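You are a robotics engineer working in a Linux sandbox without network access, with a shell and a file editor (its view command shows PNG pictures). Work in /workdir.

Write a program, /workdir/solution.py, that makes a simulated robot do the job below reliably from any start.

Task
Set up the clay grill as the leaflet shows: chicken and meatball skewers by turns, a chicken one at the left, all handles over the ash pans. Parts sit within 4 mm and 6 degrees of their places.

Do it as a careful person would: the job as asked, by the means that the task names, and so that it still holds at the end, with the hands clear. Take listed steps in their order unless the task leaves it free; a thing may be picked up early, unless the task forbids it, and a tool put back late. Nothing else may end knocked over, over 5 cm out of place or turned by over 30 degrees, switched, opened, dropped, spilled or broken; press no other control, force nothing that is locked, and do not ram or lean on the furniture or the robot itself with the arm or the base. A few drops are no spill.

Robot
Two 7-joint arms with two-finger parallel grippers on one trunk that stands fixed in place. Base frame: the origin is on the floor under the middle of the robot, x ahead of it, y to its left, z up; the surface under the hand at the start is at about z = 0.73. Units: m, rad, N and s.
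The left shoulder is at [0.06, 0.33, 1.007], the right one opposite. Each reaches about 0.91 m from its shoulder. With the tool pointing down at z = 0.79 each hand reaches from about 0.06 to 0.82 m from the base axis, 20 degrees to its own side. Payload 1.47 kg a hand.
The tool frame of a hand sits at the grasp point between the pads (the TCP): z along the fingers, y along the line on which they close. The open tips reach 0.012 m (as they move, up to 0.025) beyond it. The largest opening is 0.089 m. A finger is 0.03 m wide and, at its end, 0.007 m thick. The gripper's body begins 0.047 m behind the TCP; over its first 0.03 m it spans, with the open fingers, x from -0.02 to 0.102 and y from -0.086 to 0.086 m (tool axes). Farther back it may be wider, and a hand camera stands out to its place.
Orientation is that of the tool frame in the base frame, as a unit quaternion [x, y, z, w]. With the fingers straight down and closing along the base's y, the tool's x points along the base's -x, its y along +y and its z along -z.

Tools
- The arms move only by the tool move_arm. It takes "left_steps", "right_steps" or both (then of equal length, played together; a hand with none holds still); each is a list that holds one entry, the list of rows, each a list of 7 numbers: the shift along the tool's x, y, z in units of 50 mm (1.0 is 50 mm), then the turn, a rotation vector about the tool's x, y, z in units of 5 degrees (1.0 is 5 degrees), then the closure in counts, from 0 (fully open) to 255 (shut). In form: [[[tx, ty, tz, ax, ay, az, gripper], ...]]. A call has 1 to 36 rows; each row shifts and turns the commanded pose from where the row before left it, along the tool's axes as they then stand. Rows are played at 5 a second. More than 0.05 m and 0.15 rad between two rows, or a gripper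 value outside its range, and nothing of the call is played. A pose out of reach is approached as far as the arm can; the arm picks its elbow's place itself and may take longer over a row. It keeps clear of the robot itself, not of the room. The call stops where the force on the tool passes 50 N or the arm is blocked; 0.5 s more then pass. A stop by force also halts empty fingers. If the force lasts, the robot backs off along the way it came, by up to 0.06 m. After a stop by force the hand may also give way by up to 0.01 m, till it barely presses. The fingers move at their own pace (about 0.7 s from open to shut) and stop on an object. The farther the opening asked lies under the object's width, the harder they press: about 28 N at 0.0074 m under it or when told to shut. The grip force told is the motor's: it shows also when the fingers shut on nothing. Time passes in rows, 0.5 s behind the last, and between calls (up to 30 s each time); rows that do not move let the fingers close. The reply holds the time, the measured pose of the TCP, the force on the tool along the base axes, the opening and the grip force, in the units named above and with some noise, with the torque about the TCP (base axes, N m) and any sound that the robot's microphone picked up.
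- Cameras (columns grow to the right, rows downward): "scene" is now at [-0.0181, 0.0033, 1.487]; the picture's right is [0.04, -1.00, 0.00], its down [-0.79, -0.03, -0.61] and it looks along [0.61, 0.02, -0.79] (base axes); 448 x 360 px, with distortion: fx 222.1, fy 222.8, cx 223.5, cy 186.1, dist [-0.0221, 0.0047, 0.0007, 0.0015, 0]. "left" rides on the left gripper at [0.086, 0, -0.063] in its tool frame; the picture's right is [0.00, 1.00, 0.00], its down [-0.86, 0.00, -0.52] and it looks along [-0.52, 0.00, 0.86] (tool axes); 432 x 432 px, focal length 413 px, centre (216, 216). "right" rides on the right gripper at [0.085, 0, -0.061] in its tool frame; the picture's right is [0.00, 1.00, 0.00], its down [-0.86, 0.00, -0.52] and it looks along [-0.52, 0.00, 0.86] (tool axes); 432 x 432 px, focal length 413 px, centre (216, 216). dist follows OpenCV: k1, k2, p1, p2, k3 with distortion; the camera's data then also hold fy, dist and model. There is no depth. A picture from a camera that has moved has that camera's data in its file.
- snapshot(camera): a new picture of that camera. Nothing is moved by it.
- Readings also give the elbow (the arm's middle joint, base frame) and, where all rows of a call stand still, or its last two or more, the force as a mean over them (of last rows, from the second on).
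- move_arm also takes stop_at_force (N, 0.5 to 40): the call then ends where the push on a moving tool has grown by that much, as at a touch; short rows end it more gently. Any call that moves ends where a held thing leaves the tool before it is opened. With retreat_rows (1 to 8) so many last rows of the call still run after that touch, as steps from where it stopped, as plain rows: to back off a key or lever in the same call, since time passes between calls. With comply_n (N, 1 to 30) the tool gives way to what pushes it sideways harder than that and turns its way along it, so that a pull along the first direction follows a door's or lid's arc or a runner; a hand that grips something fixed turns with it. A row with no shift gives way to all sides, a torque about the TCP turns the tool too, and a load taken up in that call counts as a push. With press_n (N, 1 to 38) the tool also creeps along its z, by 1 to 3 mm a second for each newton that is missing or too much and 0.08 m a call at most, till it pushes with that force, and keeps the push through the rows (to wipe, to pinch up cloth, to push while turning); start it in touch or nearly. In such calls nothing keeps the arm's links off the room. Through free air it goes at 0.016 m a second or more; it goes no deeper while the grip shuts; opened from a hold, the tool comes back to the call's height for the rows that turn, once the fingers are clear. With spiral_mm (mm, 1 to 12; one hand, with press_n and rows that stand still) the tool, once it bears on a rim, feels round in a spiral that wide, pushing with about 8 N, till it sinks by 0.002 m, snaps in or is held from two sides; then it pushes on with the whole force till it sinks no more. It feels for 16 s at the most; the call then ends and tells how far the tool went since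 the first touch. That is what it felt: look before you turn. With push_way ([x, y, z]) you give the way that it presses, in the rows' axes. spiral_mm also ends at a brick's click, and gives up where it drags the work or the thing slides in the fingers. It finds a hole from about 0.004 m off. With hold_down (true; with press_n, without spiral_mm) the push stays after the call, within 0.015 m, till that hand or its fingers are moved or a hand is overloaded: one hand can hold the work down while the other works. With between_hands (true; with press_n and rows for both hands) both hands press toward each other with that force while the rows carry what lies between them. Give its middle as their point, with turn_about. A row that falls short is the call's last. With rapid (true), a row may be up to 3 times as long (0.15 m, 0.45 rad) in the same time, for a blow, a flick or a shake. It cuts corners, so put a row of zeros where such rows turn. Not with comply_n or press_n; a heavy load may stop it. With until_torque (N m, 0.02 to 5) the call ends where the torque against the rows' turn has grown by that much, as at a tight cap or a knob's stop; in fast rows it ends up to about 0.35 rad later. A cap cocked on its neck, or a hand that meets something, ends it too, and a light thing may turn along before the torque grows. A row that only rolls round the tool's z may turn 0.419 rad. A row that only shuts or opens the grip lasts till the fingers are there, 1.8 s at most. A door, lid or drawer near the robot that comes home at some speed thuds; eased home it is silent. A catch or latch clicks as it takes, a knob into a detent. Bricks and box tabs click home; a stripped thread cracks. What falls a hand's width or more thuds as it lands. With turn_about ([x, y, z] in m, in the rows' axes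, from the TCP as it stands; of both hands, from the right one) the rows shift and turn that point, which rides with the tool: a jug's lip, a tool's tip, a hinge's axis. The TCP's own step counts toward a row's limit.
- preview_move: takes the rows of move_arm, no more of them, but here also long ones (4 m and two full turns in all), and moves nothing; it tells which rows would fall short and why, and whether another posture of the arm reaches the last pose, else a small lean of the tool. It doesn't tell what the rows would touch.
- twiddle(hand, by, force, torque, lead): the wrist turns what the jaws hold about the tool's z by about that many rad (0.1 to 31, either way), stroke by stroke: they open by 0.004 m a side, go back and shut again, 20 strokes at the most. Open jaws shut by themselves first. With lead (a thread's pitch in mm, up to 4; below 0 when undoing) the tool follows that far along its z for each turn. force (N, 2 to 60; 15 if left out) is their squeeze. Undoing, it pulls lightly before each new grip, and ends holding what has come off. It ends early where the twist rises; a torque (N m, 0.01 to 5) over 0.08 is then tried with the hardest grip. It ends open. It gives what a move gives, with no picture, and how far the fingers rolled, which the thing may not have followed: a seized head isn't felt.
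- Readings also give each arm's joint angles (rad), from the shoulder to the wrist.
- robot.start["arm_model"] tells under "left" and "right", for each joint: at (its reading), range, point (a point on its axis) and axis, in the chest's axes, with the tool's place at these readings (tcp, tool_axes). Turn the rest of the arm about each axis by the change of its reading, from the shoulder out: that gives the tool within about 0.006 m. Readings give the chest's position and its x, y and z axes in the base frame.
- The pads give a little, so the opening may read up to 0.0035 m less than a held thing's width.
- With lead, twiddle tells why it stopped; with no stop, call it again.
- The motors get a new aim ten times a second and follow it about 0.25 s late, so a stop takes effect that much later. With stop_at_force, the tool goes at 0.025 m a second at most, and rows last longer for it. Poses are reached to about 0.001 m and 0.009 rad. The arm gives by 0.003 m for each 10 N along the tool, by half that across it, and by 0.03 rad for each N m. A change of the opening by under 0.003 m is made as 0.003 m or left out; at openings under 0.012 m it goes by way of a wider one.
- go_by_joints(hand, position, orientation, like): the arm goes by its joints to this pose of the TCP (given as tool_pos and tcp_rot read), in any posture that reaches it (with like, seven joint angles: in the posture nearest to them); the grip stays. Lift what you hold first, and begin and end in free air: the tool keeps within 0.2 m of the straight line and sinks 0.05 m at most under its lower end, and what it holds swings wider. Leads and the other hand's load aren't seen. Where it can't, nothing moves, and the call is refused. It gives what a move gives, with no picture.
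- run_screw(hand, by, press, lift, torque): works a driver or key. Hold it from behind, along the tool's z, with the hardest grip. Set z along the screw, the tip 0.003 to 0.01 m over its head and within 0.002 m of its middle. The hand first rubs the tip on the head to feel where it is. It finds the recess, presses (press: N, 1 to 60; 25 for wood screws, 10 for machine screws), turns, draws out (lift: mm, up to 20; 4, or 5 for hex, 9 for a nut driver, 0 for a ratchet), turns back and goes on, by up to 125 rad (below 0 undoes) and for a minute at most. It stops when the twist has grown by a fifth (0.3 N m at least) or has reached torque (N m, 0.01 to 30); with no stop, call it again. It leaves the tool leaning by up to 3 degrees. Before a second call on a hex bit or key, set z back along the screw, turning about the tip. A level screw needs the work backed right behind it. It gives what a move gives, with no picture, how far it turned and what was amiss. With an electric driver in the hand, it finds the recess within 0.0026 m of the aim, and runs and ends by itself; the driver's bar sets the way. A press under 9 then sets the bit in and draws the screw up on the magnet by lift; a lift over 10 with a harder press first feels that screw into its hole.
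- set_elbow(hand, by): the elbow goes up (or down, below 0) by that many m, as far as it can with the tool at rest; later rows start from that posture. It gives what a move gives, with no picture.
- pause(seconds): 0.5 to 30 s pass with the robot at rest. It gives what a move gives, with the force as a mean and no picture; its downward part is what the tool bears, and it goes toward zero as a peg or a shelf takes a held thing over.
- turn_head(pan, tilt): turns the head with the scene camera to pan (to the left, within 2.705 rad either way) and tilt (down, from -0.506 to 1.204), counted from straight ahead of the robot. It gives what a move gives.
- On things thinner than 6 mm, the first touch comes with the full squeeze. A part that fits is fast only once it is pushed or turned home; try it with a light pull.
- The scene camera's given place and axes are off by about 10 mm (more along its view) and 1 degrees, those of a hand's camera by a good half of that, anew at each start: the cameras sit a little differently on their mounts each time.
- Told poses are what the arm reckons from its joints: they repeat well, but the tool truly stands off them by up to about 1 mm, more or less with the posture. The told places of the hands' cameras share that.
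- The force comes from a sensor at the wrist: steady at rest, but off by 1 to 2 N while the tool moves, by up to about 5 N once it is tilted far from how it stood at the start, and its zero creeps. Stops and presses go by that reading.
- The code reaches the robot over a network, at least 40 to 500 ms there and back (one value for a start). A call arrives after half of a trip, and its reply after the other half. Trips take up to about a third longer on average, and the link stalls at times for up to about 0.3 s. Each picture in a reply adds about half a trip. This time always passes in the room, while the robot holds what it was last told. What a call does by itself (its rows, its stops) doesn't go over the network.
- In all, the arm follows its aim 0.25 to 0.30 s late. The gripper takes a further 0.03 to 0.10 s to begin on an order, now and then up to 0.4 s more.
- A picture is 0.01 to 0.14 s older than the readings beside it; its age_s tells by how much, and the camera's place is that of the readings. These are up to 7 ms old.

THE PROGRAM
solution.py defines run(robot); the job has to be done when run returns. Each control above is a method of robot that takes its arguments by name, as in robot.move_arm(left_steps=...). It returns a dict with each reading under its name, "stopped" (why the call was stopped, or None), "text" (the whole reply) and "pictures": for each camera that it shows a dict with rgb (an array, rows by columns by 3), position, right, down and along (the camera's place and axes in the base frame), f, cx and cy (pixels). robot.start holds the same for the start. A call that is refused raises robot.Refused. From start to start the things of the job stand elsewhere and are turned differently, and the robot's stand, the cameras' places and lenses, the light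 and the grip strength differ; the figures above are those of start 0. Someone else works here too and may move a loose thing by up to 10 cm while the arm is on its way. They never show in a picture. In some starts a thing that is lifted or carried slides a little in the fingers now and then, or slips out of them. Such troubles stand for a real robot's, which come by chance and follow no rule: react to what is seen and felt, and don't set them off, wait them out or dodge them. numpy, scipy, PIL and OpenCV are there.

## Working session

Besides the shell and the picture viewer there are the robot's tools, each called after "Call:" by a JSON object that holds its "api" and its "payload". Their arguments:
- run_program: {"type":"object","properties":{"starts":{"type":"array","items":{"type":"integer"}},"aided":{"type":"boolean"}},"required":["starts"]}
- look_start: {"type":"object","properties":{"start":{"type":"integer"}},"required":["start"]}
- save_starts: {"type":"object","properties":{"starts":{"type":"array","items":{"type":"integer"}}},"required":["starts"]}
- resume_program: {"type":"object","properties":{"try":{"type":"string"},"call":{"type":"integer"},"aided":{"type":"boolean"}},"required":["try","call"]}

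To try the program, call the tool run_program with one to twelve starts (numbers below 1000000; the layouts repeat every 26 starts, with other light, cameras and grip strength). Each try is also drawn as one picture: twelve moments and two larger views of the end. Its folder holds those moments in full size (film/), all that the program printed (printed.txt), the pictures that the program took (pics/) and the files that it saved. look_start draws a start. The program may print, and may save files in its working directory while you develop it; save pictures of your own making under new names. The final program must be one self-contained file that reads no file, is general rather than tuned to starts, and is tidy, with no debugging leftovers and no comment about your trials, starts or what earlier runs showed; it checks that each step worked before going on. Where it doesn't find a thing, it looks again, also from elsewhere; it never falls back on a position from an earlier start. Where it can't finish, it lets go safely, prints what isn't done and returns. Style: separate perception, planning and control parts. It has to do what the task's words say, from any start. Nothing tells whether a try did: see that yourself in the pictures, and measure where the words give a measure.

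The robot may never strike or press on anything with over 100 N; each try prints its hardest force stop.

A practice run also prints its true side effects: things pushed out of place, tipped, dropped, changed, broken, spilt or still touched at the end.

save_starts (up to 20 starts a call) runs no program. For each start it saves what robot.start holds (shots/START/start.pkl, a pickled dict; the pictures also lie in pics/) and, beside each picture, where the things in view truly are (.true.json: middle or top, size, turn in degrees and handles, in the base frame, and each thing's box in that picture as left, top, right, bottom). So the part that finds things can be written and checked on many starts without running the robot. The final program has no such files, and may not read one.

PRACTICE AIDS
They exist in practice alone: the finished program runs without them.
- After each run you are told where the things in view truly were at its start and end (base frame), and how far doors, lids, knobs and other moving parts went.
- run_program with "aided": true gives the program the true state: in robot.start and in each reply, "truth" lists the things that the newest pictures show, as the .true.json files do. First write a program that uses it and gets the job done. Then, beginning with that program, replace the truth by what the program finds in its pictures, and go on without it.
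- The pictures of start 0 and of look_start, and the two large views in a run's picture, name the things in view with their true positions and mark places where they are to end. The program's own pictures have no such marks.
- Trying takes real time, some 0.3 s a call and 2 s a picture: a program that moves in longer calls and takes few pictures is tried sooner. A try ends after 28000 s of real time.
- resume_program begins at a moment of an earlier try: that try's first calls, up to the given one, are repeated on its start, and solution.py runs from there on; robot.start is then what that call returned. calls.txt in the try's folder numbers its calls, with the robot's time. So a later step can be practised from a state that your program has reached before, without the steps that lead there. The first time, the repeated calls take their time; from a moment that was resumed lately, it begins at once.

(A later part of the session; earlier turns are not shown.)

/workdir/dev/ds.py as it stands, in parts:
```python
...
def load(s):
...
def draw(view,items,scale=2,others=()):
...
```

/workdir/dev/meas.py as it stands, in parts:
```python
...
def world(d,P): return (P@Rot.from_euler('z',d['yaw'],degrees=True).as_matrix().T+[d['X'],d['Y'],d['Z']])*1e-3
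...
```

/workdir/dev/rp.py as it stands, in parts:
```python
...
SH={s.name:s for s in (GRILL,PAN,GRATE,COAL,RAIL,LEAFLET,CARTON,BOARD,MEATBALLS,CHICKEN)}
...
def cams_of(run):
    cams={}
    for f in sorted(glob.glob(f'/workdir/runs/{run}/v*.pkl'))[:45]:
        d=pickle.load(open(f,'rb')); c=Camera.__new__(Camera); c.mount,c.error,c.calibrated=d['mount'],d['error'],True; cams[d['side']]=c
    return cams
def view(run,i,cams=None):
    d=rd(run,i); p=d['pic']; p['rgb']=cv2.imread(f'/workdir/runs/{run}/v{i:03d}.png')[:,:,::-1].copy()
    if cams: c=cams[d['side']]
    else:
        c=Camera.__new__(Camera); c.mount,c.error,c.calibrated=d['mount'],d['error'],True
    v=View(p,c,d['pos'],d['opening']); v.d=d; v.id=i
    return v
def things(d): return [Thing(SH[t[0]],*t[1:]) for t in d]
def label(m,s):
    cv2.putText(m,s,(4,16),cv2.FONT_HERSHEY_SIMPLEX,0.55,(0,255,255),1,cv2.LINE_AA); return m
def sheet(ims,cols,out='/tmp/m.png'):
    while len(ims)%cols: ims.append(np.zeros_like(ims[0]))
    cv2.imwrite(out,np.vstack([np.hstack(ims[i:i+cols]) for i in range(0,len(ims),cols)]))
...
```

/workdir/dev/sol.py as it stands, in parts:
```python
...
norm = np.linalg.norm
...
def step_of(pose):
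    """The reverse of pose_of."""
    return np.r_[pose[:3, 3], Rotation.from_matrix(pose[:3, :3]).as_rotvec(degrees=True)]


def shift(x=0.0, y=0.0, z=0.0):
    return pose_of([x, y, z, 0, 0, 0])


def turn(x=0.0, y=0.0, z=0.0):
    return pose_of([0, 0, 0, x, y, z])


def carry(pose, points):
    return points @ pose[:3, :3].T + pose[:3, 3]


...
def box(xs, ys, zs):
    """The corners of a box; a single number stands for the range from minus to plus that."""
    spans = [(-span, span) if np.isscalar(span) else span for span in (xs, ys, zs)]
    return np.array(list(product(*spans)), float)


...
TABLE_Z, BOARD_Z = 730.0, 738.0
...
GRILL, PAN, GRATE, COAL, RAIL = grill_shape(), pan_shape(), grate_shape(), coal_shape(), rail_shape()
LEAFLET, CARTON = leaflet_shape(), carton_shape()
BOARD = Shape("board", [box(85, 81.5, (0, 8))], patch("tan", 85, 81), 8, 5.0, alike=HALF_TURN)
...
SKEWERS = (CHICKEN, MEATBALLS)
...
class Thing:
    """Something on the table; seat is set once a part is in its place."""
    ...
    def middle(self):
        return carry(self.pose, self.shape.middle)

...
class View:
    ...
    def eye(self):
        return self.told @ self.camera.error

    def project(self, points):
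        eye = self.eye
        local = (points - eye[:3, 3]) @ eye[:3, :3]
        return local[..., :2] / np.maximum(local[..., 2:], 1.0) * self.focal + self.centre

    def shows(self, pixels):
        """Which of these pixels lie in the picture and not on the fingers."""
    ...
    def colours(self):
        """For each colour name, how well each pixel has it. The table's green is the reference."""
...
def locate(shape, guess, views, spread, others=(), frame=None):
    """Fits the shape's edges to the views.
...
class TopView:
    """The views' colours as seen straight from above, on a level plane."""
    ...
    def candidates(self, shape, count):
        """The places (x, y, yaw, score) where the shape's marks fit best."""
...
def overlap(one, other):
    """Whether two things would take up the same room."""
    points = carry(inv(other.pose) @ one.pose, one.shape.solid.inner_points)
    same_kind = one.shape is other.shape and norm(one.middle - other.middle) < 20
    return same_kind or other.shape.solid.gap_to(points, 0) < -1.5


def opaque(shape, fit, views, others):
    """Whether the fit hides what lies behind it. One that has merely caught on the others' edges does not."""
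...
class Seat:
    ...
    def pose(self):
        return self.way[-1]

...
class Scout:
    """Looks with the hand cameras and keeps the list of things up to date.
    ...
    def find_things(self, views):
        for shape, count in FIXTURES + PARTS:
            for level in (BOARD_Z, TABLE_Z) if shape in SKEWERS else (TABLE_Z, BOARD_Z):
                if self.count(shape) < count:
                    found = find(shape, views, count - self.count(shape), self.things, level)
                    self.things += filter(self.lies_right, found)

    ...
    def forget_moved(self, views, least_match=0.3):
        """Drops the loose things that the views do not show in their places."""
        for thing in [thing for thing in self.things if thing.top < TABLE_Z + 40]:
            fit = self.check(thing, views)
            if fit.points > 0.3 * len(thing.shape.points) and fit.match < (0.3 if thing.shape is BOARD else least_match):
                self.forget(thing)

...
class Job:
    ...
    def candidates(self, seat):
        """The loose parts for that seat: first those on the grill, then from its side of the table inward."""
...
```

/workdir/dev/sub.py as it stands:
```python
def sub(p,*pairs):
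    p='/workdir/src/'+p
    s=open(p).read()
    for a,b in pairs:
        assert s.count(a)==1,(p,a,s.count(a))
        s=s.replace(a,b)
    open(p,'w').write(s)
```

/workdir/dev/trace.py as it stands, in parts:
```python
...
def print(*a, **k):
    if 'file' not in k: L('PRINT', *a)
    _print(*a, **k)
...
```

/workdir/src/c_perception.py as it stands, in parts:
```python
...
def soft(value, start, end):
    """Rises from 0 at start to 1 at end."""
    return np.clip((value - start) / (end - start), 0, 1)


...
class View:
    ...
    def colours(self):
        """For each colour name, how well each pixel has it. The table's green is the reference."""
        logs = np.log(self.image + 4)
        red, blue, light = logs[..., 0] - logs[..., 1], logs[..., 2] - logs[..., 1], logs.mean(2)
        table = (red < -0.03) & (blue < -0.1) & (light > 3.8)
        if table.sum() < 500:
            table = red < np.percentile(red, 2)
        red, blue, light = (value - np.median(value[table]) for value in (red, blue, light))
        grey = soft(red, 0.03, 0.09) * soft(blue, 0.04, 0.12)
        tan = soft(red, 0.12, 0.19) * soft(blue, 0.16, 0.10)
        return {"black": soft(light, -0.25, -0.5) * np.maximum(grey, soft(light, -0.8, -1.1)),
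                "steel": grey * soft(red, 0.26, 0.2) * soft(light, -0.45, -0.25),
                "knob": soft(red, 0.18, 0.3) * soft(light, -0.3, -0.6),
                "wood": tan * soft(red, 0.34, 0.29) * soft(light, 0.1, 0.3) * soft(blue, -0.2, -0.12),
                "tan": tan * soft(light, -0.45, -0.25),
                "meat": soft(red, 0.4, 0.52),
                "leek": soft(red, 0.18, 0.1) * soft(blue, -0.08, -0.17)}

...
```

```bash
cd /workdir/dev; cat > t27.py <<'E'
from rp import *
import sys
ims=[]
for a in sys.argv[1:]:
    st,i=a.split(':'); run=('016' if int(st)<60 else '017' if int(st)<64 else '018')+'_start'+st
    h=pickle.load(open(f'/workdir/runs/{run}/hunt{int(i):03d}.pkl','rb')); shape=SH[h['shape']]
    cams=cams_of(run); vs=[view(run,i,cams) for i in h['ids']]
    sc=Scout.__new__(Scout); sc.things=things(h['known']); sc.lost={}; sc.grill=sc.things[0]
    sc.forget_moved(vs,0.55); known=sc.things
    print([(q['centre'],q['yaw'],q['tilt']) for q in vs[0].d['truth'] if q['name']==shape.name]); print('known',[t.middle.round() for t in known if t.shape is shape])
    twins=[t for t in known if t.shape is shape]; R=[]
    for level in TABLE_Z+np.linspace(0,115,5):
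        for x,y,yaw,s in TopView(vs,level+shape.height,twins).candidates(shape,3):
            for rest in shape.rests:
                f=locate(shape,shift(x,y,level)@turn(z=yaw)@rest,vs,(10,)*6,known); t=Thing(shape,f.pose)
                R.append((f.points*(f.match-.4),f"{level:.0f} c({x:.0f},{y:.0f},{yaw:.0f},{s:.2f}) {t.middle.round()} {f.match:.2f}/{f.weakest:.2f}/{f.points} clash {[o.shape.name[:4] for o in known if overlap(t,o)]} op {opaque(shape,f,vs,known)}",t))
    R.sort(key=lambda r:-r[0])
    for r in R[:4]: print('  ',r[1])
    print('  cands',sorted({r[1].split(')')[0] for r in R})[:6])
    for v in vs: ims.append(label(draw(v,[(shape,R[0][2].pose)]+[(t.shape,t.pose) for t in twins],1,[known[0]]),f'{st} v{v.id}'))
sheet(ims,3)
E
python3 t27.py 56:78 59:56
```

```text
[([0.801, 0.245, 0.744], -97.0, 0), ([0.697, 0.251, 0.752], 144.0, 180), ([0.629, 0.132, 0.811], -96.0, 0), ([0.765, -0.104, 0.744], -91.0, 0), ([0.776, -0.148, 0.744], -122.0, 0)]
known [array([ 765., -106.,  744.]), array([629., 133., 811.]), array([801., 245., 744.]), array([ 776., -150.,  744.]), array([ 748., -222.,  744.])]
   816 c(660,171,-7,0.54) [649. 172. 815.] 0.66/0.49/307 clash [] op False
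   845 c(612,180,3,0.54) [624. 176. 870.] 0.64/0.56/320 clash [] op False
   788 c(645,39,-7,0.65) [652.  45. 791.] 0.84/0.34/106 clash ['gril', 'fire'] op False
   816 c(594,168,77,0.53) [589. 171. 832.] 0.58/0.50/223 clash ['gril'] op False
  cands ['730 c(609,9,67,0.56', '730 c(672,-18,-90,0.59', '730 c(702,258,-25,0.52', '759 c(612,27,-7,0.55', '759 c(663,15,-90,0.63', '759 c(699,255,-25,0.51']
[([0.753, 0.243, 0.744], -89.0, 0), ([0.764, 0.313, 0.744], -83.0, 0), ([0.711, 0.267, 0.744], -33.0, 120), ([0.775, -0.129, 0.744], -105.0, 0), ([0.862, -0.159, 0.744], -127.0, 0), ([0.84, -0.242, 0.744], -115.0, 0)]
known [array([ 775., -129.,  744.]), array([764., 313., 744.]), array([750., 244., 744.]), array([ 862., -159.,  744.]), array([ 840., -242.,  744.])]
   845 c(651,99,3,0.58) [651. 114. 855.] 0.56/0.30/487 clash [] op False
   816 c(675,159,3,0.49) [665. 166. 823.] 0.58/0.32/336 clash ['gril'] op False
   788 c(678,153,3,0.48) [663. 146. 789.] 0.65/0.24/202 clash ['fire'] op False
   788 c(708,264,21,0.56) [709. 262. 804.] 0.48/0.40/523 clash [] op False
  cands ['730 c(642,21,3,0.53', '730 c(699,21,-7,0.52', '730 c(711,273,12,0.50', '759 c(687,138,-90,0.47', '759 c(705,216,-16,0.51', '759 c(711,273,12,0.52']
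```

View /tmp/m.png

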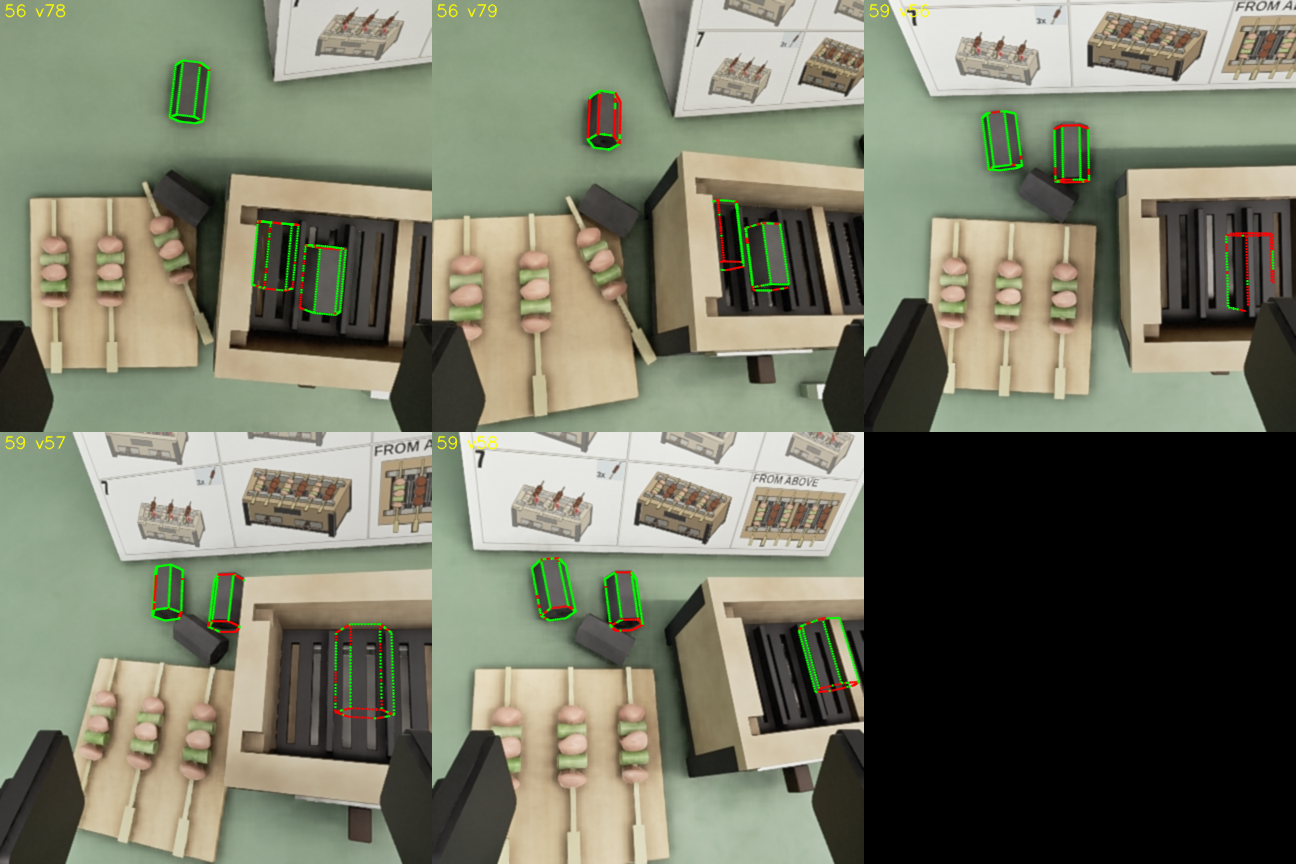

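```bash
cd /workdir/dev; python3 - <<'E'
from rp import *
ims=[]
for run,i in (('016_start56',78),('016_start59',56)):
    h=pickle.load(open(f'/workdir/runs/{run}/hunt{i:03d}.pkl','rb')); cams=cams_of(run); vs=[view(run,i,cams) for i in h['ids']]
    known=things(h['known']); twins=[t for t in known if t.shape is COAL]
    for v in vs[:2]: ims.append(label(cv2.cvtColor((v.colours['black']*255).astype(np.uint8),cv2.COLOR_GRAY2BGR),f'v{v.id} black'))
    b=TopView(vs,748,twins).colours['black']; r,c=int((260+720)/3),int((700-240)/3)
    ims.append(cv2.cvtColor(cv2.resize((b[r-36:r+36,c-36:c+36].T[::-1,::-1]*255).astype(np.uint8),(432,432),interpolation=0),cv2.COLOR_GRAY2BGR))
sheet(ims,3)
E
```

```text
(no output)
```

View /tmp/m.png

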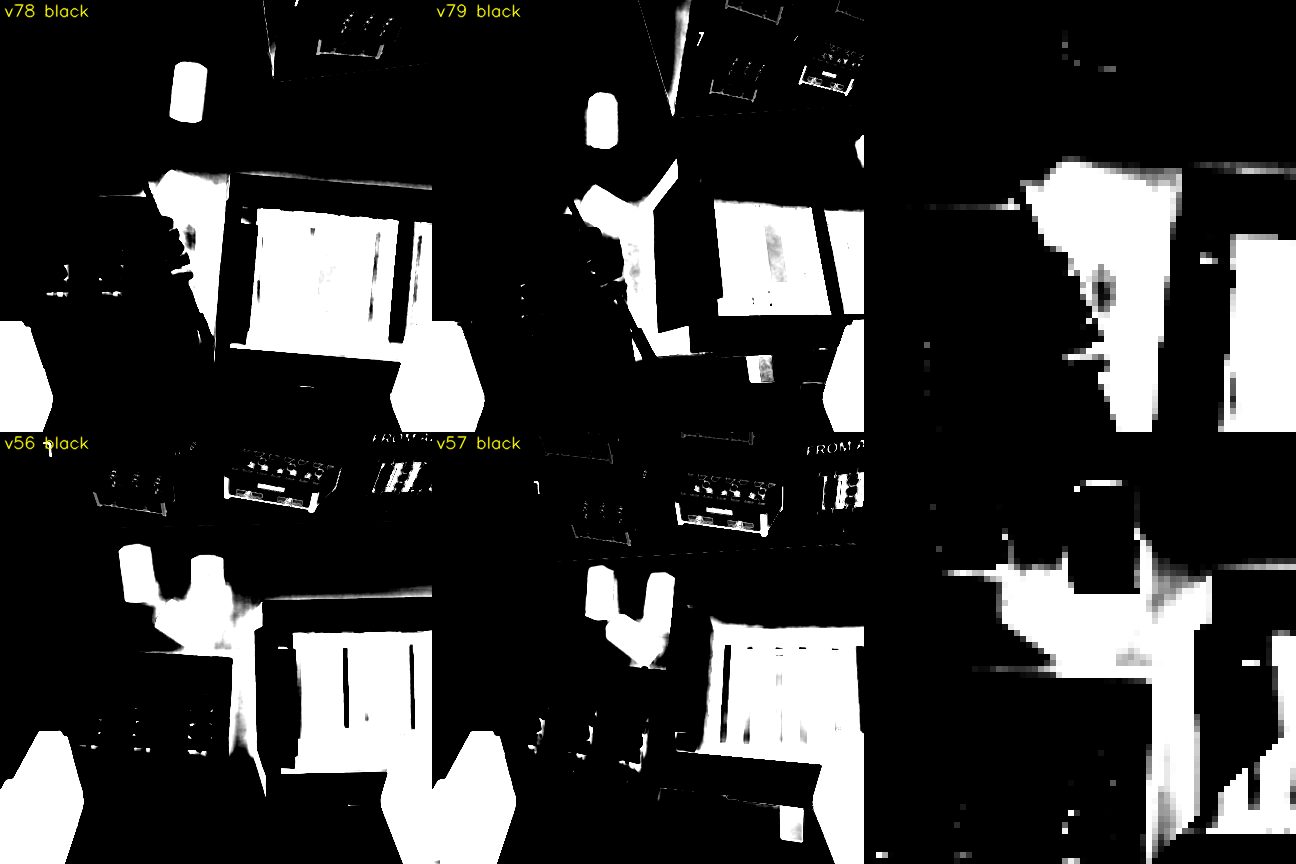

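```bash
cd /workdir/dev; cat > t28.py <<'E'
from rp import *
from multiprocessing import Pool
def feats(v):
    logs=np.log(v.image+4); red,blue,light=logs[...,0]-logs[...,1],logs[...,2]-logs[...,1],logs.mean(2)
    table=(red<-0.03)&(blue<-0.1)&(light>3.8)
    if table.sum()<500: table=red<np.percentile(red,2)
    ref=[np.median(x[table]) for x in (red,blue,light)]
    return np.dstack([red-ref[0],blue-ref[1],light-ref[2]]),ref
def work(run):
    W=things(pickle.load(open(f'/workdir/runs/{run}/world.pkl','rb'))); cams=cams_of(run); out=[]
    for i in range(1,9):
        v=view(run,i,cams); F,ref=feats(v); cover=np.zeros((432,432),np.uint8); coal=cover.copy()
        for t in W:
            o=cv2.convexHull(v.project(t.corners).astype(np.int32)); cv2.fillConvexPoly(cover,o,1)
            if t.shape is COAL: cv2.fillConvexPoly(coal,o,1)
        for t in W:
            if t.shape in (GRILL,): cv2.fillConvexPoly(coal,cv2.convexHull(v.project(t.corners).astype(np.int32)),0)
        yy,xx=np.mgrid[:432,:432]; ok=v.shows(np.dstack([xx,yy]).astype(float))
        near=np.zeros_like(cover); cv2.fillConvexPoly(near,cv2.convexHull(v.project(carry(W[0].pose,box(150,230,[0]))).astype(np.int32)),1)
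        sh=ok&(near>0)&(cv2.dilate(cover,np.ones((7,7),np.uint8))==0)&(F[...,2]<-0.3)
        c=ok&(cv2.erode(coal,np.ones((7,7),np.uint8))>0)
        out.append((run,v.d['side'],F[c],F[sh],ref))
    return out
if __name__=='__main__':
    runs=[r.split('/')[-1] for r in sorted(glob.glob('/workdir/runs/01[2-7]_*')) if glob.glob(r+'/world.pkl')]
    with Pool(2) as p: R=sum(p.map(work,runs),[])
    pickle.dump(R,open('/tmp/col.pkl','wb'))
    np.set_printoptions(formatter={'float':lambda x:f'{x:.2f}'})
    for run in runs[::2]:
        C=np.vstack([r[2] for r in R if r[0]==run]); S=np.vstack([r[3] for r in R if r[0]==run]); ref=np.median([r[4] for r in R if r[0]==run],0)
        print(run[-7:],'ref',ref,'coal r/b/l',*np.percentile(C,[5,50,95],axis=0).T,'| shade',len(S),*(np.percentile(S,[50,95],axis=0).T if len(S) else []))
E
python3 t28.py
```

```text
_start4 ref [-0.08 -0.24 5.13] coal r/b/l [0.14 0.18 0.21] [0.14 0.18 0.20] [-1.33 -0.64 -0.49] | shade 18966 [-0.01 0.03] [-0.04 -0.01] [-0.51 -0.31]
_start6 ref [-0.12 -0.24 4.87] coal r/b/l [0.15 0.19 0.23] [0.15 0.19 0.22] [-1.40 -0.73 -0.42] | shade 24519 [-0.03 0.03] [-0.04 -0.00] [-0.61 -0.32]
_start8 ref [-0.11 -0.26 5.04] coal r/b/l [0.14 0.18 0.23] [0.14 0.19 0.22] [-1.26 -0.68 -0.49] | shade 22597 [-0.02 0.03] [-0.04 0.01] [-0.53 -0.31]
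start26 ref [-0.10 -0.27 4.90] coal r/b/l [0.15 0.20 0.24] [0.13 0.19 0.22] [-1.36 -0.75 -0.43] | shade 21697 [-0.02 0.03] [-0.04 0.00] [-0.56 -0.32]
start28 ref [-0.18 -0.24 4.72] coal r/b/l [0.14 0.20 0.24] [0.16 0.20 0.24] [-1.41 -0.73 -0.48] | shade 23731 [-0.02 0.03] [-0.03 0.01] [-0.55 -0.31]
start30 ref [-0.14 -0.24 4.86] coal r/b/l [0.15 0.19 0.22] [0.17 0.20 0.23] [-1.21 -0.70 -0.58] | shade 20905 [-0.00 0.04] [-0.03 -0.00] [-0.44 -0.31]
start32 ref [-0.12 -0.26 4.78] coal r/b/l [0.17 0.21 0.24] [0.13 0.20 0.23] [-1.55 -0.75 -0.43] | shade 23076 [-0.01 0.03] [-0.05 -0.00] [-0.62 -0.32]
start34 ref [-0.13 -0.18 4.94] coal r/b/l [0.15 0.19 0.21] [0.16 0.19 0.21] [-1.36 -0.67 -0.48] | shade 20689 [-0.01 0.01] [-0.04 -0.01] [-0.56 -0.32]
start37 ref [-0.13 -0.25 4.94] coal r/b/l [0.14 0.19 0.23] [0.12 0.19 0.21] [-1.54 -0.66 -0.49] | shade 22470 [-0.03 0.02] [-0.04 -0.00] [-0.60 -0.32]
start52 ref [-0.13 -0.26 4.84] coal r/b/l [0.14 0.20 0.24] [0.13 0.20 0.23] [-1.52 -0.74 -0.48] | shade 20016 [-0.02 0.03] [-0.04 0.00] [-0.68 -0.32]
start54 ref [-0.13 -0.20 4.95] coal r/b/l [0.14 0.18 0.21] [0.16 0.19 0.22] [-1.19 -0.70 -0.43] | shade 23368 [-0.02 0.01] [-0.04 -0.01] [-0.48 -0.31]
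start56 ref [-0.14 -0.27 4.76] coal r/b/l [0.15 0.20 0.23] [0.15 0.19 0.21] [-1.46 -0.70 -0.57] | shade 19670 [-0.00 0.03] [-0.03 0.00] [-0.53 -0.31]
start58 ref [-0.08 -0.26 4.82] coal r/b/l [0.17 0.21 0.24] [0.14 0.20 0.22] [-1.60 -0.74 -0.43] | shade 24006 [-0.02 0.03] [-0.04 -0.00] [-0.60 -0.32]
start60 ref [-0.15 -0.25 4.77] coal r/b/l [0.15 0.19 0.23] [0.15 0.19 0.22] [-1.35 -0.70 -0.52] | shade 24524 [-0.01 0.03] [-0.03 -0.00] [-0.58 -0.32]
start62 ref [-0.10 -0.23 4.98] coal r/b/l [0.13 0.19 0.22] [0.13 0.18 0.21] [-1.28 -0.68 -0.50] | shade 28624 [-0.01 0.05] [-0.06 0.00] [-0.49 -0.32]
```

```bash
cd /workdir/dev; sed -e 's/if t.shape is COAL: cv2.fill/if t.shape is GRATE: cv2.fill/; s/col.pkl/col2.pkl/; s/for run in runs\[::2\]/for run in []/' t28.py > t28b.py; python3 t28b.py; python3 - <<'E'
import pickle,numpy as np
np.set_printoptions(formatter={'float':lambda x:f'{x:.2f}'})
R=pickle.load(open('/tmp/col.pkl','rb')); R2=pickle.load(open('/tmp/col2.pkl','rb'))
C=np.vstack([r[2] for r in R]); S=np.vstack([r[3] for r in R]); G=np.vstack([r[2] for r in R2])
for lo,hi in ((-.8,-.5),(-1.1,-.8),(-1.4,-1.1),(-1.7,-1.4),(-2.0,-1.7),(-4,-2)):
    print(lo,hi,end='  ')
    for n,A in (('coal',C),('grate',G),('shade',S)):
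        a=A[(A[:,2]>lo)&(A[:,2]<=hi)]
        print(n,f'{len(a)/len(A):.3f}',np.percentile(a[:,0]+a[:,1],[2,10,50,90,98]) if len(a) else '',end=' | ')
    print()
E
```

```text
-0.8 -0.5  coal 0.529 [0.34 0.36 0.40 0.43 0.45] | grate 0.017 [0.01 0.10 0.38 0.42 0.44] | shade 0.298 [-0.12 -0.10 -0.06 -0.01 0.01] | 
-1.1 -0.8  coal 0.207 [0.30 0.33 0.38 0.42 0.45] | grate 0.392 [-0.01 0.08 0.38 0.43 0.46] | shade 0.181 [-0.18 -0.15 -0.10 -0.06 -0.02] | 
-1.4 -1.1  coal 0.130 [0.25 0.29 0.35 0.40 0.44] | grate 0.292 [-0.07 0.00 0.35 0.43 0.46] | shade 0.077 [-0.28 -0.23 -0.16 -0.10 -0.06] | 
-1.7 -1.4  coal 0.043 [0.18 0.25 0.32 0.40 0.45] | grate 0.146 [-0.14 -0.06 0.28 0.43 0.48] | shade 0.015 [-0.39 -0.33 -0.25 -0.17 -0.10] | 
-2.0 -1.7  coal 0.011 [0.12 0.22 0.32 0.40 0.46] | grate 0.084 [-0.17 -0.07 0.27 0.44 0.50] | shade 0.002 [-0.50 -0.40 -0.27 -0.17 0.03] | 
-4 -2  coal 0.004 [-0.06 0.13 0.28 0.42 0.50] | grate 0.068 [-0.19 -0.07 0.25 0.45 0.55] | shade 0.001 [-0.65 -0.49 -0.32 -0.04 0.28] | 
```

```bash
cd /workdir/dev; python3 - <<'E'
from sub import sub
sub('c_perception.py',
("""soft(light, -0.25, -0.5) * np.maximum(grey, soft(light, -0.8, -1.1)),""","""soft(light, -0.25, -0.5) * grey,"""))
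E
python3 build.py >/dev/null
cat > t29.py <<'E'
# first survey of every traced run: does find_things give the recorded world?
from rp import *
import sys
from multiprocessing import Pool
def work(run):
    W=things(pickle.load(open(f'/workdir/runs/{run}/world.pkl','rb'))); cams=cams_of(run); vs=[view(run,i,cams) for i in range(1,9)]
    sc=Scout.__new__(Scout); sc.things=[W[0]]; sc.lost={}; sc.grill=W[0]; t0=time.time(); sc.find_things(vs); dt=time.time()-t0
    bad=[]
    for w in W:
        e=min([norm(t.middle-w.middle)+(norm(t.pose[:3,3]-w.pose[:3,3]) if w.shape in (PAN,*SKEWERS) else 0) for t in sc.things if t.shape is w.shape],default=999)
        if e>2: bad.append((w.shape.name,round(e),w.middle.round()[:2]))
    s={}
    for sh in (COAL,GRATE):
        c=TopView(vs,730+sh.height,[t for t in W if t.shape in (GRILL,LEAFLET,CARTON,BOARD,PAN,GRATE) and t.shape is not sh]).candidates(sh,9)
        tr=[q[3] for q in c if any(norm(t.middle[:2]-q[:2])<10 for t in W if t.shape is sh)]; fa=[q[3] for q in c if not any(norm(t.middle[:2]-q[:2])<sh.radius*1.3 for t in W if t.shape is sh)]
        s[sh.name[:4]]=(round(float(min(tr)),2),round(float(max(fa,default=0)),2))
    return run[-7:],len(sc.things)-len(W),bad,s,round(dt)
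if __name__=='__main__':
    runs=[r.split('/')[-1] for r in sorted(glob.glob('/workdir/runs/01[2-9]_*')) if glob.glob(r+'/world.pkl')]
    with Pool(2) as p: R=p.map(work,runs)
    for r in R:
        if r[1] or r[2]: print(r)
    for k in ('char','fire'): print(k,'true min',np.percentile([r[3][k][0] for r in R],[0,50]),'false max',np.percentile([r[3][k][1] for r in R],[50,100]))
    print(len(R),'time',max(r[4] for r in R))
E
time python3 t29.py;  python3 t26.py 56:44,78,93 57:29 58:38 59:41,56 60:40,43,72 61:36,53 62:34,48,72 63:36,39,71
```

```text
('start36', 0, [('charcoal stick', 7, array([758., 190.]))], {'char': (0.76, 0.0), 'fire': (0.61, 0.0)}, 11)
('start53', 0, [('board', 3, array([ 626., -221.])), ('carton', 4, array([ 979., -494.])), ('ash pan', 7, array([ 505., -395.])), ('fire grate', 4, array([ 809., -375.])), ('charcoal stick', 4, array([765., -84.])), ('charcoal stick', 5, array([ 768., -239.])), ('charcoal stick', 3, array([ 843., -188.])), ('meatball skewer', 6, array([ 621., -168.])), ('meatball skewer', 6, array([ 625., -222.])), ('meatball skewer', 7, array([ 629., -276.]))], {'char': (0.74, 0.0), 'fire': (0.62, 0.0)}, 11)
('start55', -1, [('charcoal stick', 63, array([761., 230.]))], {'char': (0.65, 0.0), 'fire': (0.63, 0.0)}, 12)
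char true min [0.65 0.77] false max [0. 0.]
fire true min [0.57 0.65] false max [0. 0.]
30 time 14
56  44 fire g old None new 3 gone [char25, char49] got [char2, char2] 7s
56  78 charco old 45 new 1 gone [chic54] got [chic67] 4s
56  93 charco old 2 new 2 gone [meat22] got [meat2] 6s
57  29 fire g old 1 new 1 gone [meat54] got [meat58] 5s
58  38 fire g old 1 new 1 gone [char2, chic8] got [chic1] 8s
59  41 fire g old 1 new 1 gone [meat54, meat108] got [meat124] 7s
59  56 charco old None new 0 gone [] got [] 5s
60  40 fire g old None new 3 gone [char5, meat9, meat117] got [char4, meat119, meat1] 8s
60  43 fire g old None new None gone [char5] got [char66] 5s
60  72 fire g old 1 new 1 gone [] got [] 6s
61  36 fire g old 0 new 0 gone [char5, meat22] got [char4, meat2] 7s
61  53 charco old 0 new 0 gone [] got [] 5s
62  34 fire g old 1 new 1 gone [char1] got [] 7s
62  48 charco old 1 new 1 gone [] got [] 5s
62  72 charco old 1 new 1 gone [] got [] 5s
63  36 fire g old None new 1 gone [char51, char28] got [char1, char6] 6s
63  39 fire g old None new 6 gone [char28] got [char1] 5s
63  71 fire g old 1 new 1 gone [] got [] 6s
real	3m18.946s
user	5m48.596s
sys	0m24.215s
```

```bash
cd /workdir/dev; for r in 015_start55 015_start53 014_start36; do grep -B3 -m1 "thing grill" ../runs/$r/log.txt | cut -c1-120 | grep "view\|calib"; grep "calibrated" ../runs/$r/log.txt | cut -c1-150; done; python3 - <<'E'
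from rp import *
ims=[]
for run,ids in (('015_start55',(2,3)),('014_start36',(3,)),('015_start53',(6,))):
    W=things(pickle.load(open(f'/workdir/runs/{run}/world.pkl','rb'))); cams=cams_of(run)
    for i in ids: ims.append(label(draw(view(run,i,cams),[(t.shape,t.pose) for t in W if t.shape in (COAL,GRATE)],1,[W[0]]),f'{run} v{i}'))
sheet(ims,4)
E
```

```text
[ 68  111.1]   view 21 l [379.7 23.3 1049.9 0.2 -30.9 0.2] aimerr [0.1 -0.0 -0.2] J 0.09 -0.53 0.73 2.33 -0.06 0.83 0.85
[ 71  114.7]   view 22 l [378.4 284.3 1053.0 -0.1 -30.9 -0.3] aimerr [-0.0 -0.1 0.1] J 0.16 -1.01 0.04 2.75 -0.09 0.87 0
[ 40   58.9] calibrated [-1.0 -4.5 -4.0 -0.2 -0.1 0.1] (array([621.2, 60.5, 729.1, 0.0, 0.0, 1.6]), np.float64(0.9207151185386708))
[ 53   81.7] calibrated [3.5 0.2 0.3 0.0 0.2 -0.2] (array([621.5, 60.9, 729.8, 0.0, 0.0, 1.5]), np.float64(0.9329917225068979))
[ 54  103.2]   view 16 l [583.6 19.2 974.5 -7.1 -13.5 -80.0] aimerr [0.0 -0.0 -0.0] J -0.11 0.35 0.74 1.75 -0.34 0.88 -0
[ 54  103.2] calibrated [1.2 3.4 -15.1 0.1 -0.1 -0.1] (array([608.5, 39.8, 729.0, 0.0, 0.0, -3.7]), np.float64(0.9379785
[ 40   73.3] calibrated [-2.7 1.2 -3.4 -0.1 -0.1 -0.3] (array([609.2, 40.1, 729.7, 0.0, 0.0, -3.6]), np.float64(0.9272581934452439))
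[ 54  103.2] calibrated [1.2 3.4 -15.1 0.1 -0.1 -0.1] (array([608.5, 39.8, 729.0, 0.0, 0.0, -3.7]), np.float64(0.9379785604900459))
[ 53   85.8]   view 16 l [603.3 30.8 973.5 -6.6 -13.2 -79.8] aimerr [0.1 -0.0 0.0] J -0.09 0.40 0.70 1.69 -0.35 0.91 -0.
[ 53   85.8] calibrated [2.4 -5.9 9.4 -0.3 -0.3 -0.1] (array([629.8, 51.4, 729.7, 0.0, 0.0, -0.2]), np.float64(0.9196284
[ 40   61.6] calibrated [-1.9 2.0 -14.7 -0.4 -0.1 -0.3] (array([629.6, 51.0, 729.6, 0.0, 0.0, -0.3]), np.float64(0.948321388155413))
[ 53   85.8] calibrated [2.4 -5.9 9.4 -0.3 -0.3 -0.1] (array([629.8, 51.4, 729.7, 0.0, 0.0, -0.2]), np.float64(0.9196284329563813))
```

View /tmp/m.png

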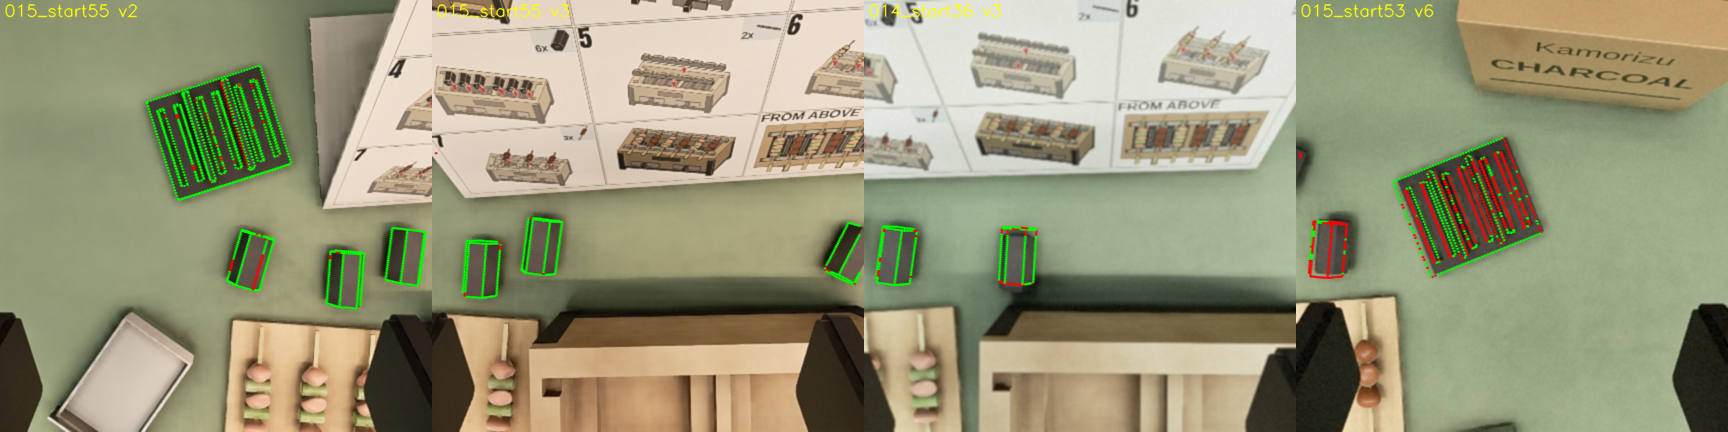

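```bash
cd /workdir/dev; python3 - <<'E'
from rp import *
run='015_start55'
W=things(pickle.load(open(f'/workdir/runs/{run}/world.pkl','rb'))); cams=cams_of(run); vs=[view(run,i,cams) for i in range(1,9)]
known=[t for t in W if t.shape in (GRILL,LEAFLET,CARTON,BOARD,PAN,GRATE)]
for t in known[:2]: print(t.shape.name,step_of(t.pose))
higher=[t for t in known if t.top>732]; tall=[t for t in higher if t.top>770]
for x,y,yaw,s in TopView(vs,748,higher).candidates(COAL,9):
    near=sorted(vs,key=lambda v:norm(v.eye[:2,3]-[x,y]))[:4]; g=shift(x,y,730)@turn(z=yaw)
    f=locate(COAL,g,near,(4,4,0,0,0,6),tall,frame=g); th=Thing(COAL,f.pose)
    print(x,y,yaw,round(s,2),step_of(f.pose),round(f.match,2),f.points,[v.id for v in near],[o.shape.name for o in known if overlap(th,o)])
print([step_of(t.pose) for t in W if t.shape is COAL])
E
```

```text
grill [621.54  60.93 729.76   0.     0.     1.48]
leaflet [822.31  98.97 730.     0.     0.     4.08]
756.0 384.0 -15.983328665746512 0.77 [756.51 382.25 730.     0.     0.   -15.9 ] 0.85 185 [2, 1, 3, 4] []
759.0 -177.0 -6.731244748964826 0.76 [ 759.75 -176.65  730.      0.      0.    -10.26] 0.97 186 [7, 6, 8, 3] []
753.0 -75.0 -25.2354125825282 0.74 [754.89 -73.89 730.     0.     0.   -27.19] 0.95 288 [7, 3, 8, 4] []
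738.0 291.0 -6.731244748964826 0.73 [738.85 289.09 730.     0.     0.    -4.2 ] 0.97 326 [2, 3, 1, 4] []
756.0 -318.0 30.277090918161917 0.65 [ 755.73 -319.17  730.      0.      0.     26.84] 0.96 291 [6, 7, 5, 8] []
714.0 294.0 -15.983328665746512 0.26 [717.86 290.68 730.     0.     0.    -4.47] 0.41 464 [2, 3, 1, 4] []
774.0 -87.0 -43.73958041609157 0.25 [762.11 -77.59 730.     0.     0.   -27.64] 0.63 273 [7, 3, 8, 6] []
777.0 372.0 -34.487496499309884 0.24 [777.47 375.69 730.     0.     0.   -30.05] 0.25 162 [2, 3, 1, 4] []
780.0 -189.0 -43.73958041609157 0.23 [ 779.28 -189.63  730.      0.      0.    -40.73] 0.12 218 [7, 6, 8, 3] []
[array([ 755.73, -319.17,  729.99,    0.  ,    0.  ,   26.84]), array([ 759.75, -176.65,  729.99,    0.  ,    0.  ,  -10.26]), array([754.9 , -73.89, 729.99,   0.  ,   0.  , -27.19]), array([756.51, 382.25, 729.99,   0.  ,   0.  , -15.9 ]), array([738.85, 289.1 , 729.99,   0.  ,   0.  ,  -4.2 ]), array([761.02, 230.08, 729.99,   0.  ,   0.  ,  -7.19])]
```

```bash
cd /workdir/dev; python3 - <<'E'
import pickle,numpy as np
np.set_printoptions(formatter={'float':lambda x:f'{x:.2f}'},linewidth=200)
R=pickle.load(open('/tmp/col.pkl','rb'))
runs=sorted({r[0] for r in R})
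for run in runs:
    for side in ('left','right'):
        A=np.array([r[4] for r in R if r[0]==run and r[1]==side])
        if np.ptp(A[:,2])>0.22 or A[:,0].max()>-0.055 or A[:,1].max()>-0.15: print(run[-7:],side,'r',A[:,0],'b',A[:,1],'l',A[:,2])
A=np.array([r[4] for r in R]); print(np.percentile(A,[0,5,50,95,100],axis=0))
E
```

```text
_start4 left r [-0.11 -0.12 -0.11 -0.09] b [-0.24 -0.25 -0.26 -0.24] l [5.18 5.06 4.92 5.13]
_start4 right r [-0.05 -0.05 -0.06 -0.05] b [-0.23 -0.23 -0.25 -0.22] l [5.09 5.17 5.16 5.13]
_start7 left r [-0.20 -0.21 -0.16 -0.18] b [-0.17 -0.20 -0.23 -0.18] l [4.93 4.67 4.70 4.85]
_start8 left r [-0.15 -0.16 -0.15 -0.13] b [-0.23 -0.24 -0.26 -0.23] l [4.97 4.81 4.78 5.02]
_start9 left r [-0.13 -0.14 -0.11 -0.11] b [-0.26 -0.28 -0.29 -0.26] l [4.89 4.82 4.69 4.92]
start26 right r [-0.09 -0.09 -0.11 -0.10] b [-0.26 -0.27 -0.28 -0.26] l [4.90 4.91 4.74 5.00]
start27 left r [-0.06 -0.08 -0.05 -0.05] b [-0.26 -0.28 -0.28 -0.26] l [4.79 4.74 4.68 4.84]
start28 left r [-0.16 -0.17 -0.12 -0.13] b [-0.24 -0.26 -0.28 -0.24] l [4.80 4.69 4.56 4.80]
start29 left r [-0.20 -0.22 -0.18 -0.18] b [-0.18 -0.21 -0.22 -0.18] l [4.99 4.89 4.87 5.11]
start32 left r [-0.14 -0.14 -0.12 -0.12] b [-0.26 -0.27 -0.28 -0.25] l [4.89 4.76 4.67 4.94]
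start38 right r [-0.04 -0.05 -0.05 -0.05] b [-0.34 -0.34 -0.35 -0.33] l [4.67 4.66 4.61 4.65]
start54 left r [-0.14 -0.15 -0.14 -0.13] b [-0.19 -0.22 -0.24 -0.19] l [4.91 4.84 4.65 5.01]
start55 left r [-0.06 -0.07 -0.05 -0.04] b [-0.32 -0.33 -0.35 -0.33] l [4.90 4.75 4.31 4.90]
start55 right r [-0.04 -0.05 -0.05 -0.05] b [-0.32 -0.32 -0.33 -0.31] l [4.91 4.86 4.85 4.94]
start58 left r [-0.11 -0.12 -0.08 -0.09] b [-0.25 -0.26 -0.27 -0.25] l [4.84 4.61 4.68 4.77]
start59 left r [-0.16 -0.18 -0.15 -0.14] b [-0.20 -0.21 -0.22 -0.19] l [4.94 4.79 4.77 5.03]
start61 left r [-0.19 -0.20 -0.17 -0.17] b [-0.23 -0.25 -0.26 -0.23] l [4.90 4.74 4.74 4.96]
start62 left r [-0.14 -0.16 -0.11 -0.12] b [-0.19 -0.22 -0.24 -0.19] l [5.05 4.89 5.00 5.14]
start63 right r [-0.12 -0.12 -0.12 -0.12] b [-0.22 -0.23 -0.24 -0.22] l [4.92 4.84 4.64 4.97]
[[-0.22 -0.35 4.31]
 [-0.18 -0.32 4.66]
 [-0.12 -0.25 4.86]
 [-0.05 -0.19 5.07]
 [-0.04 -0.15 5.18]]
```

```bash
cd /workdir/dev; python3 - <<'E'
from sub import sub
sub('c_perception.py',
("""        table = (red < -0.03) & (blue < -0.1) & (light > 3.8)
        if table.sum() < 500:
            table = red < np.percentile(red, 2)
""","""        lit = light > np.median(light) - 0.5
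        table = lit & (red < np.percentile(red[lit], 4) + 0.09)
"""),
("The table's green is the reference.","The table, the least red thing, is the reference."))
E
python3 build.py >/dev/null; python3 - <<'E'
from rp import *
np.set_printoptions(formatter={'float':lambda x:f'{x:.2f}'},linewidth=200)
runs=[r.split('/')[-1] for r in sorted(glob.glob('/workdir/runs/01[2-7]_*')) if glob.glob(r+'/world.pkl')]
D=[];N=[]
for run in runs:
    ids=list(range(1,9))+[j for f in glob.glob(f'/workdir/runs/{run}/hunt*.pkl') for j in pickle.load(open(f,'rb'))['ids']]
    for i in ids:
        im=cv2.GaussianBlur(cv2.imread(f'/workdir/runs/{run}/v{i:03d}.png')[:,:,::-1].astype(np.float32),(0,0),.7)
        logs=np.log(im+4); red,blue,light=logs[...,0]-logs[...,1],logs[...,2]-logs[...,1],logs.mean(2)
        t0=(red<-0.03)&(blue<-0.1)&(light>3.8)
        lit=light>np.median(light)-.5; t=lit&(red<np.percentile(red[lit],4)+.09)
        D.append([np.median(x[t])-np.median(x[t0]) for x in (red,blue,light)]+[t.mean(),t0.mean()]); N.append((run[-7:],i))
D=np.array(D); print(len(D)); print(np.percentile(D,[0,1,5,50,95,99,100],axis=0))
for k in np.argsort(-np.abs(D[:,2]))[:6]: print(N[k],D[k])
E
python3 t29.py
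```

```text
595
[[-0.01 -0.00 -0.01 0.14 0.05]
 [-0.00 -0.00 -0.00 0.17 0.20]
 [-0.00 0.00 0.00 0.28 0.30]
 [-0.00 0.00 0.00 0.54 0.56]
 [0.00 0.00 0.02 0.74 0.76]
 [0.02 0.00 0.09 0.79 0.80]
 [0.06 0.02 0.48 0.80 0.81]]
('start55', 3) [0.06 -0.00 0.48 0.20 0.05]
('start55', 41) [0.04 0.01 0.11 0.73 0.09]
('start27', 3) [0.01 0.01 0.11 0.26 0.21]
('start55', 39) [0.04 0.01 0.10 0.70 0.17]
('start32', 3) [0.00 0.01 0.10 0.14 0.20]
('start55', 40) [0.04 0.01 0.10 0.72 0.15]
('_start4', 0, [('leaflet', 5, array([929., -38.]))], {'char': (0.77, 0.0), 'fire': (0.65, 0.0)}, 11)
('start36', 0, [('charcoal stick', 7, array([758., 190.]))], {'char': (0.76, 0.0), 'fire': (0.61, 0.0)}, 12)
('start53', 0, [('board', 3, array([ 626., -221.])), ('carton', 4, array([ 979., -494.])), ('ash pan', 7, array([ 505., -395.])), ('fire grate', 4, array([ 809., -375.])), ('charcoal stick', 4, array([765., -84.])), ('charcoal stick', 5, array([ 768., -239.])), ('charcoal stick', 3, array([ 843., -188.])), ('meatball skewer', 6, array([ 621., -168.])), ('meatball skewer', 6, array([ 625., -222.])), ('meatball skewer', 7, array([ 629., -276.]))], {'char': (0.74, 0.0), 'fire': (0.62, 0.0)}, 10)
char true min [0.65 0.79] false max [0. 0.]
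fire true min [0.57 0.65] false max [0. 0.]
30 time 13
```

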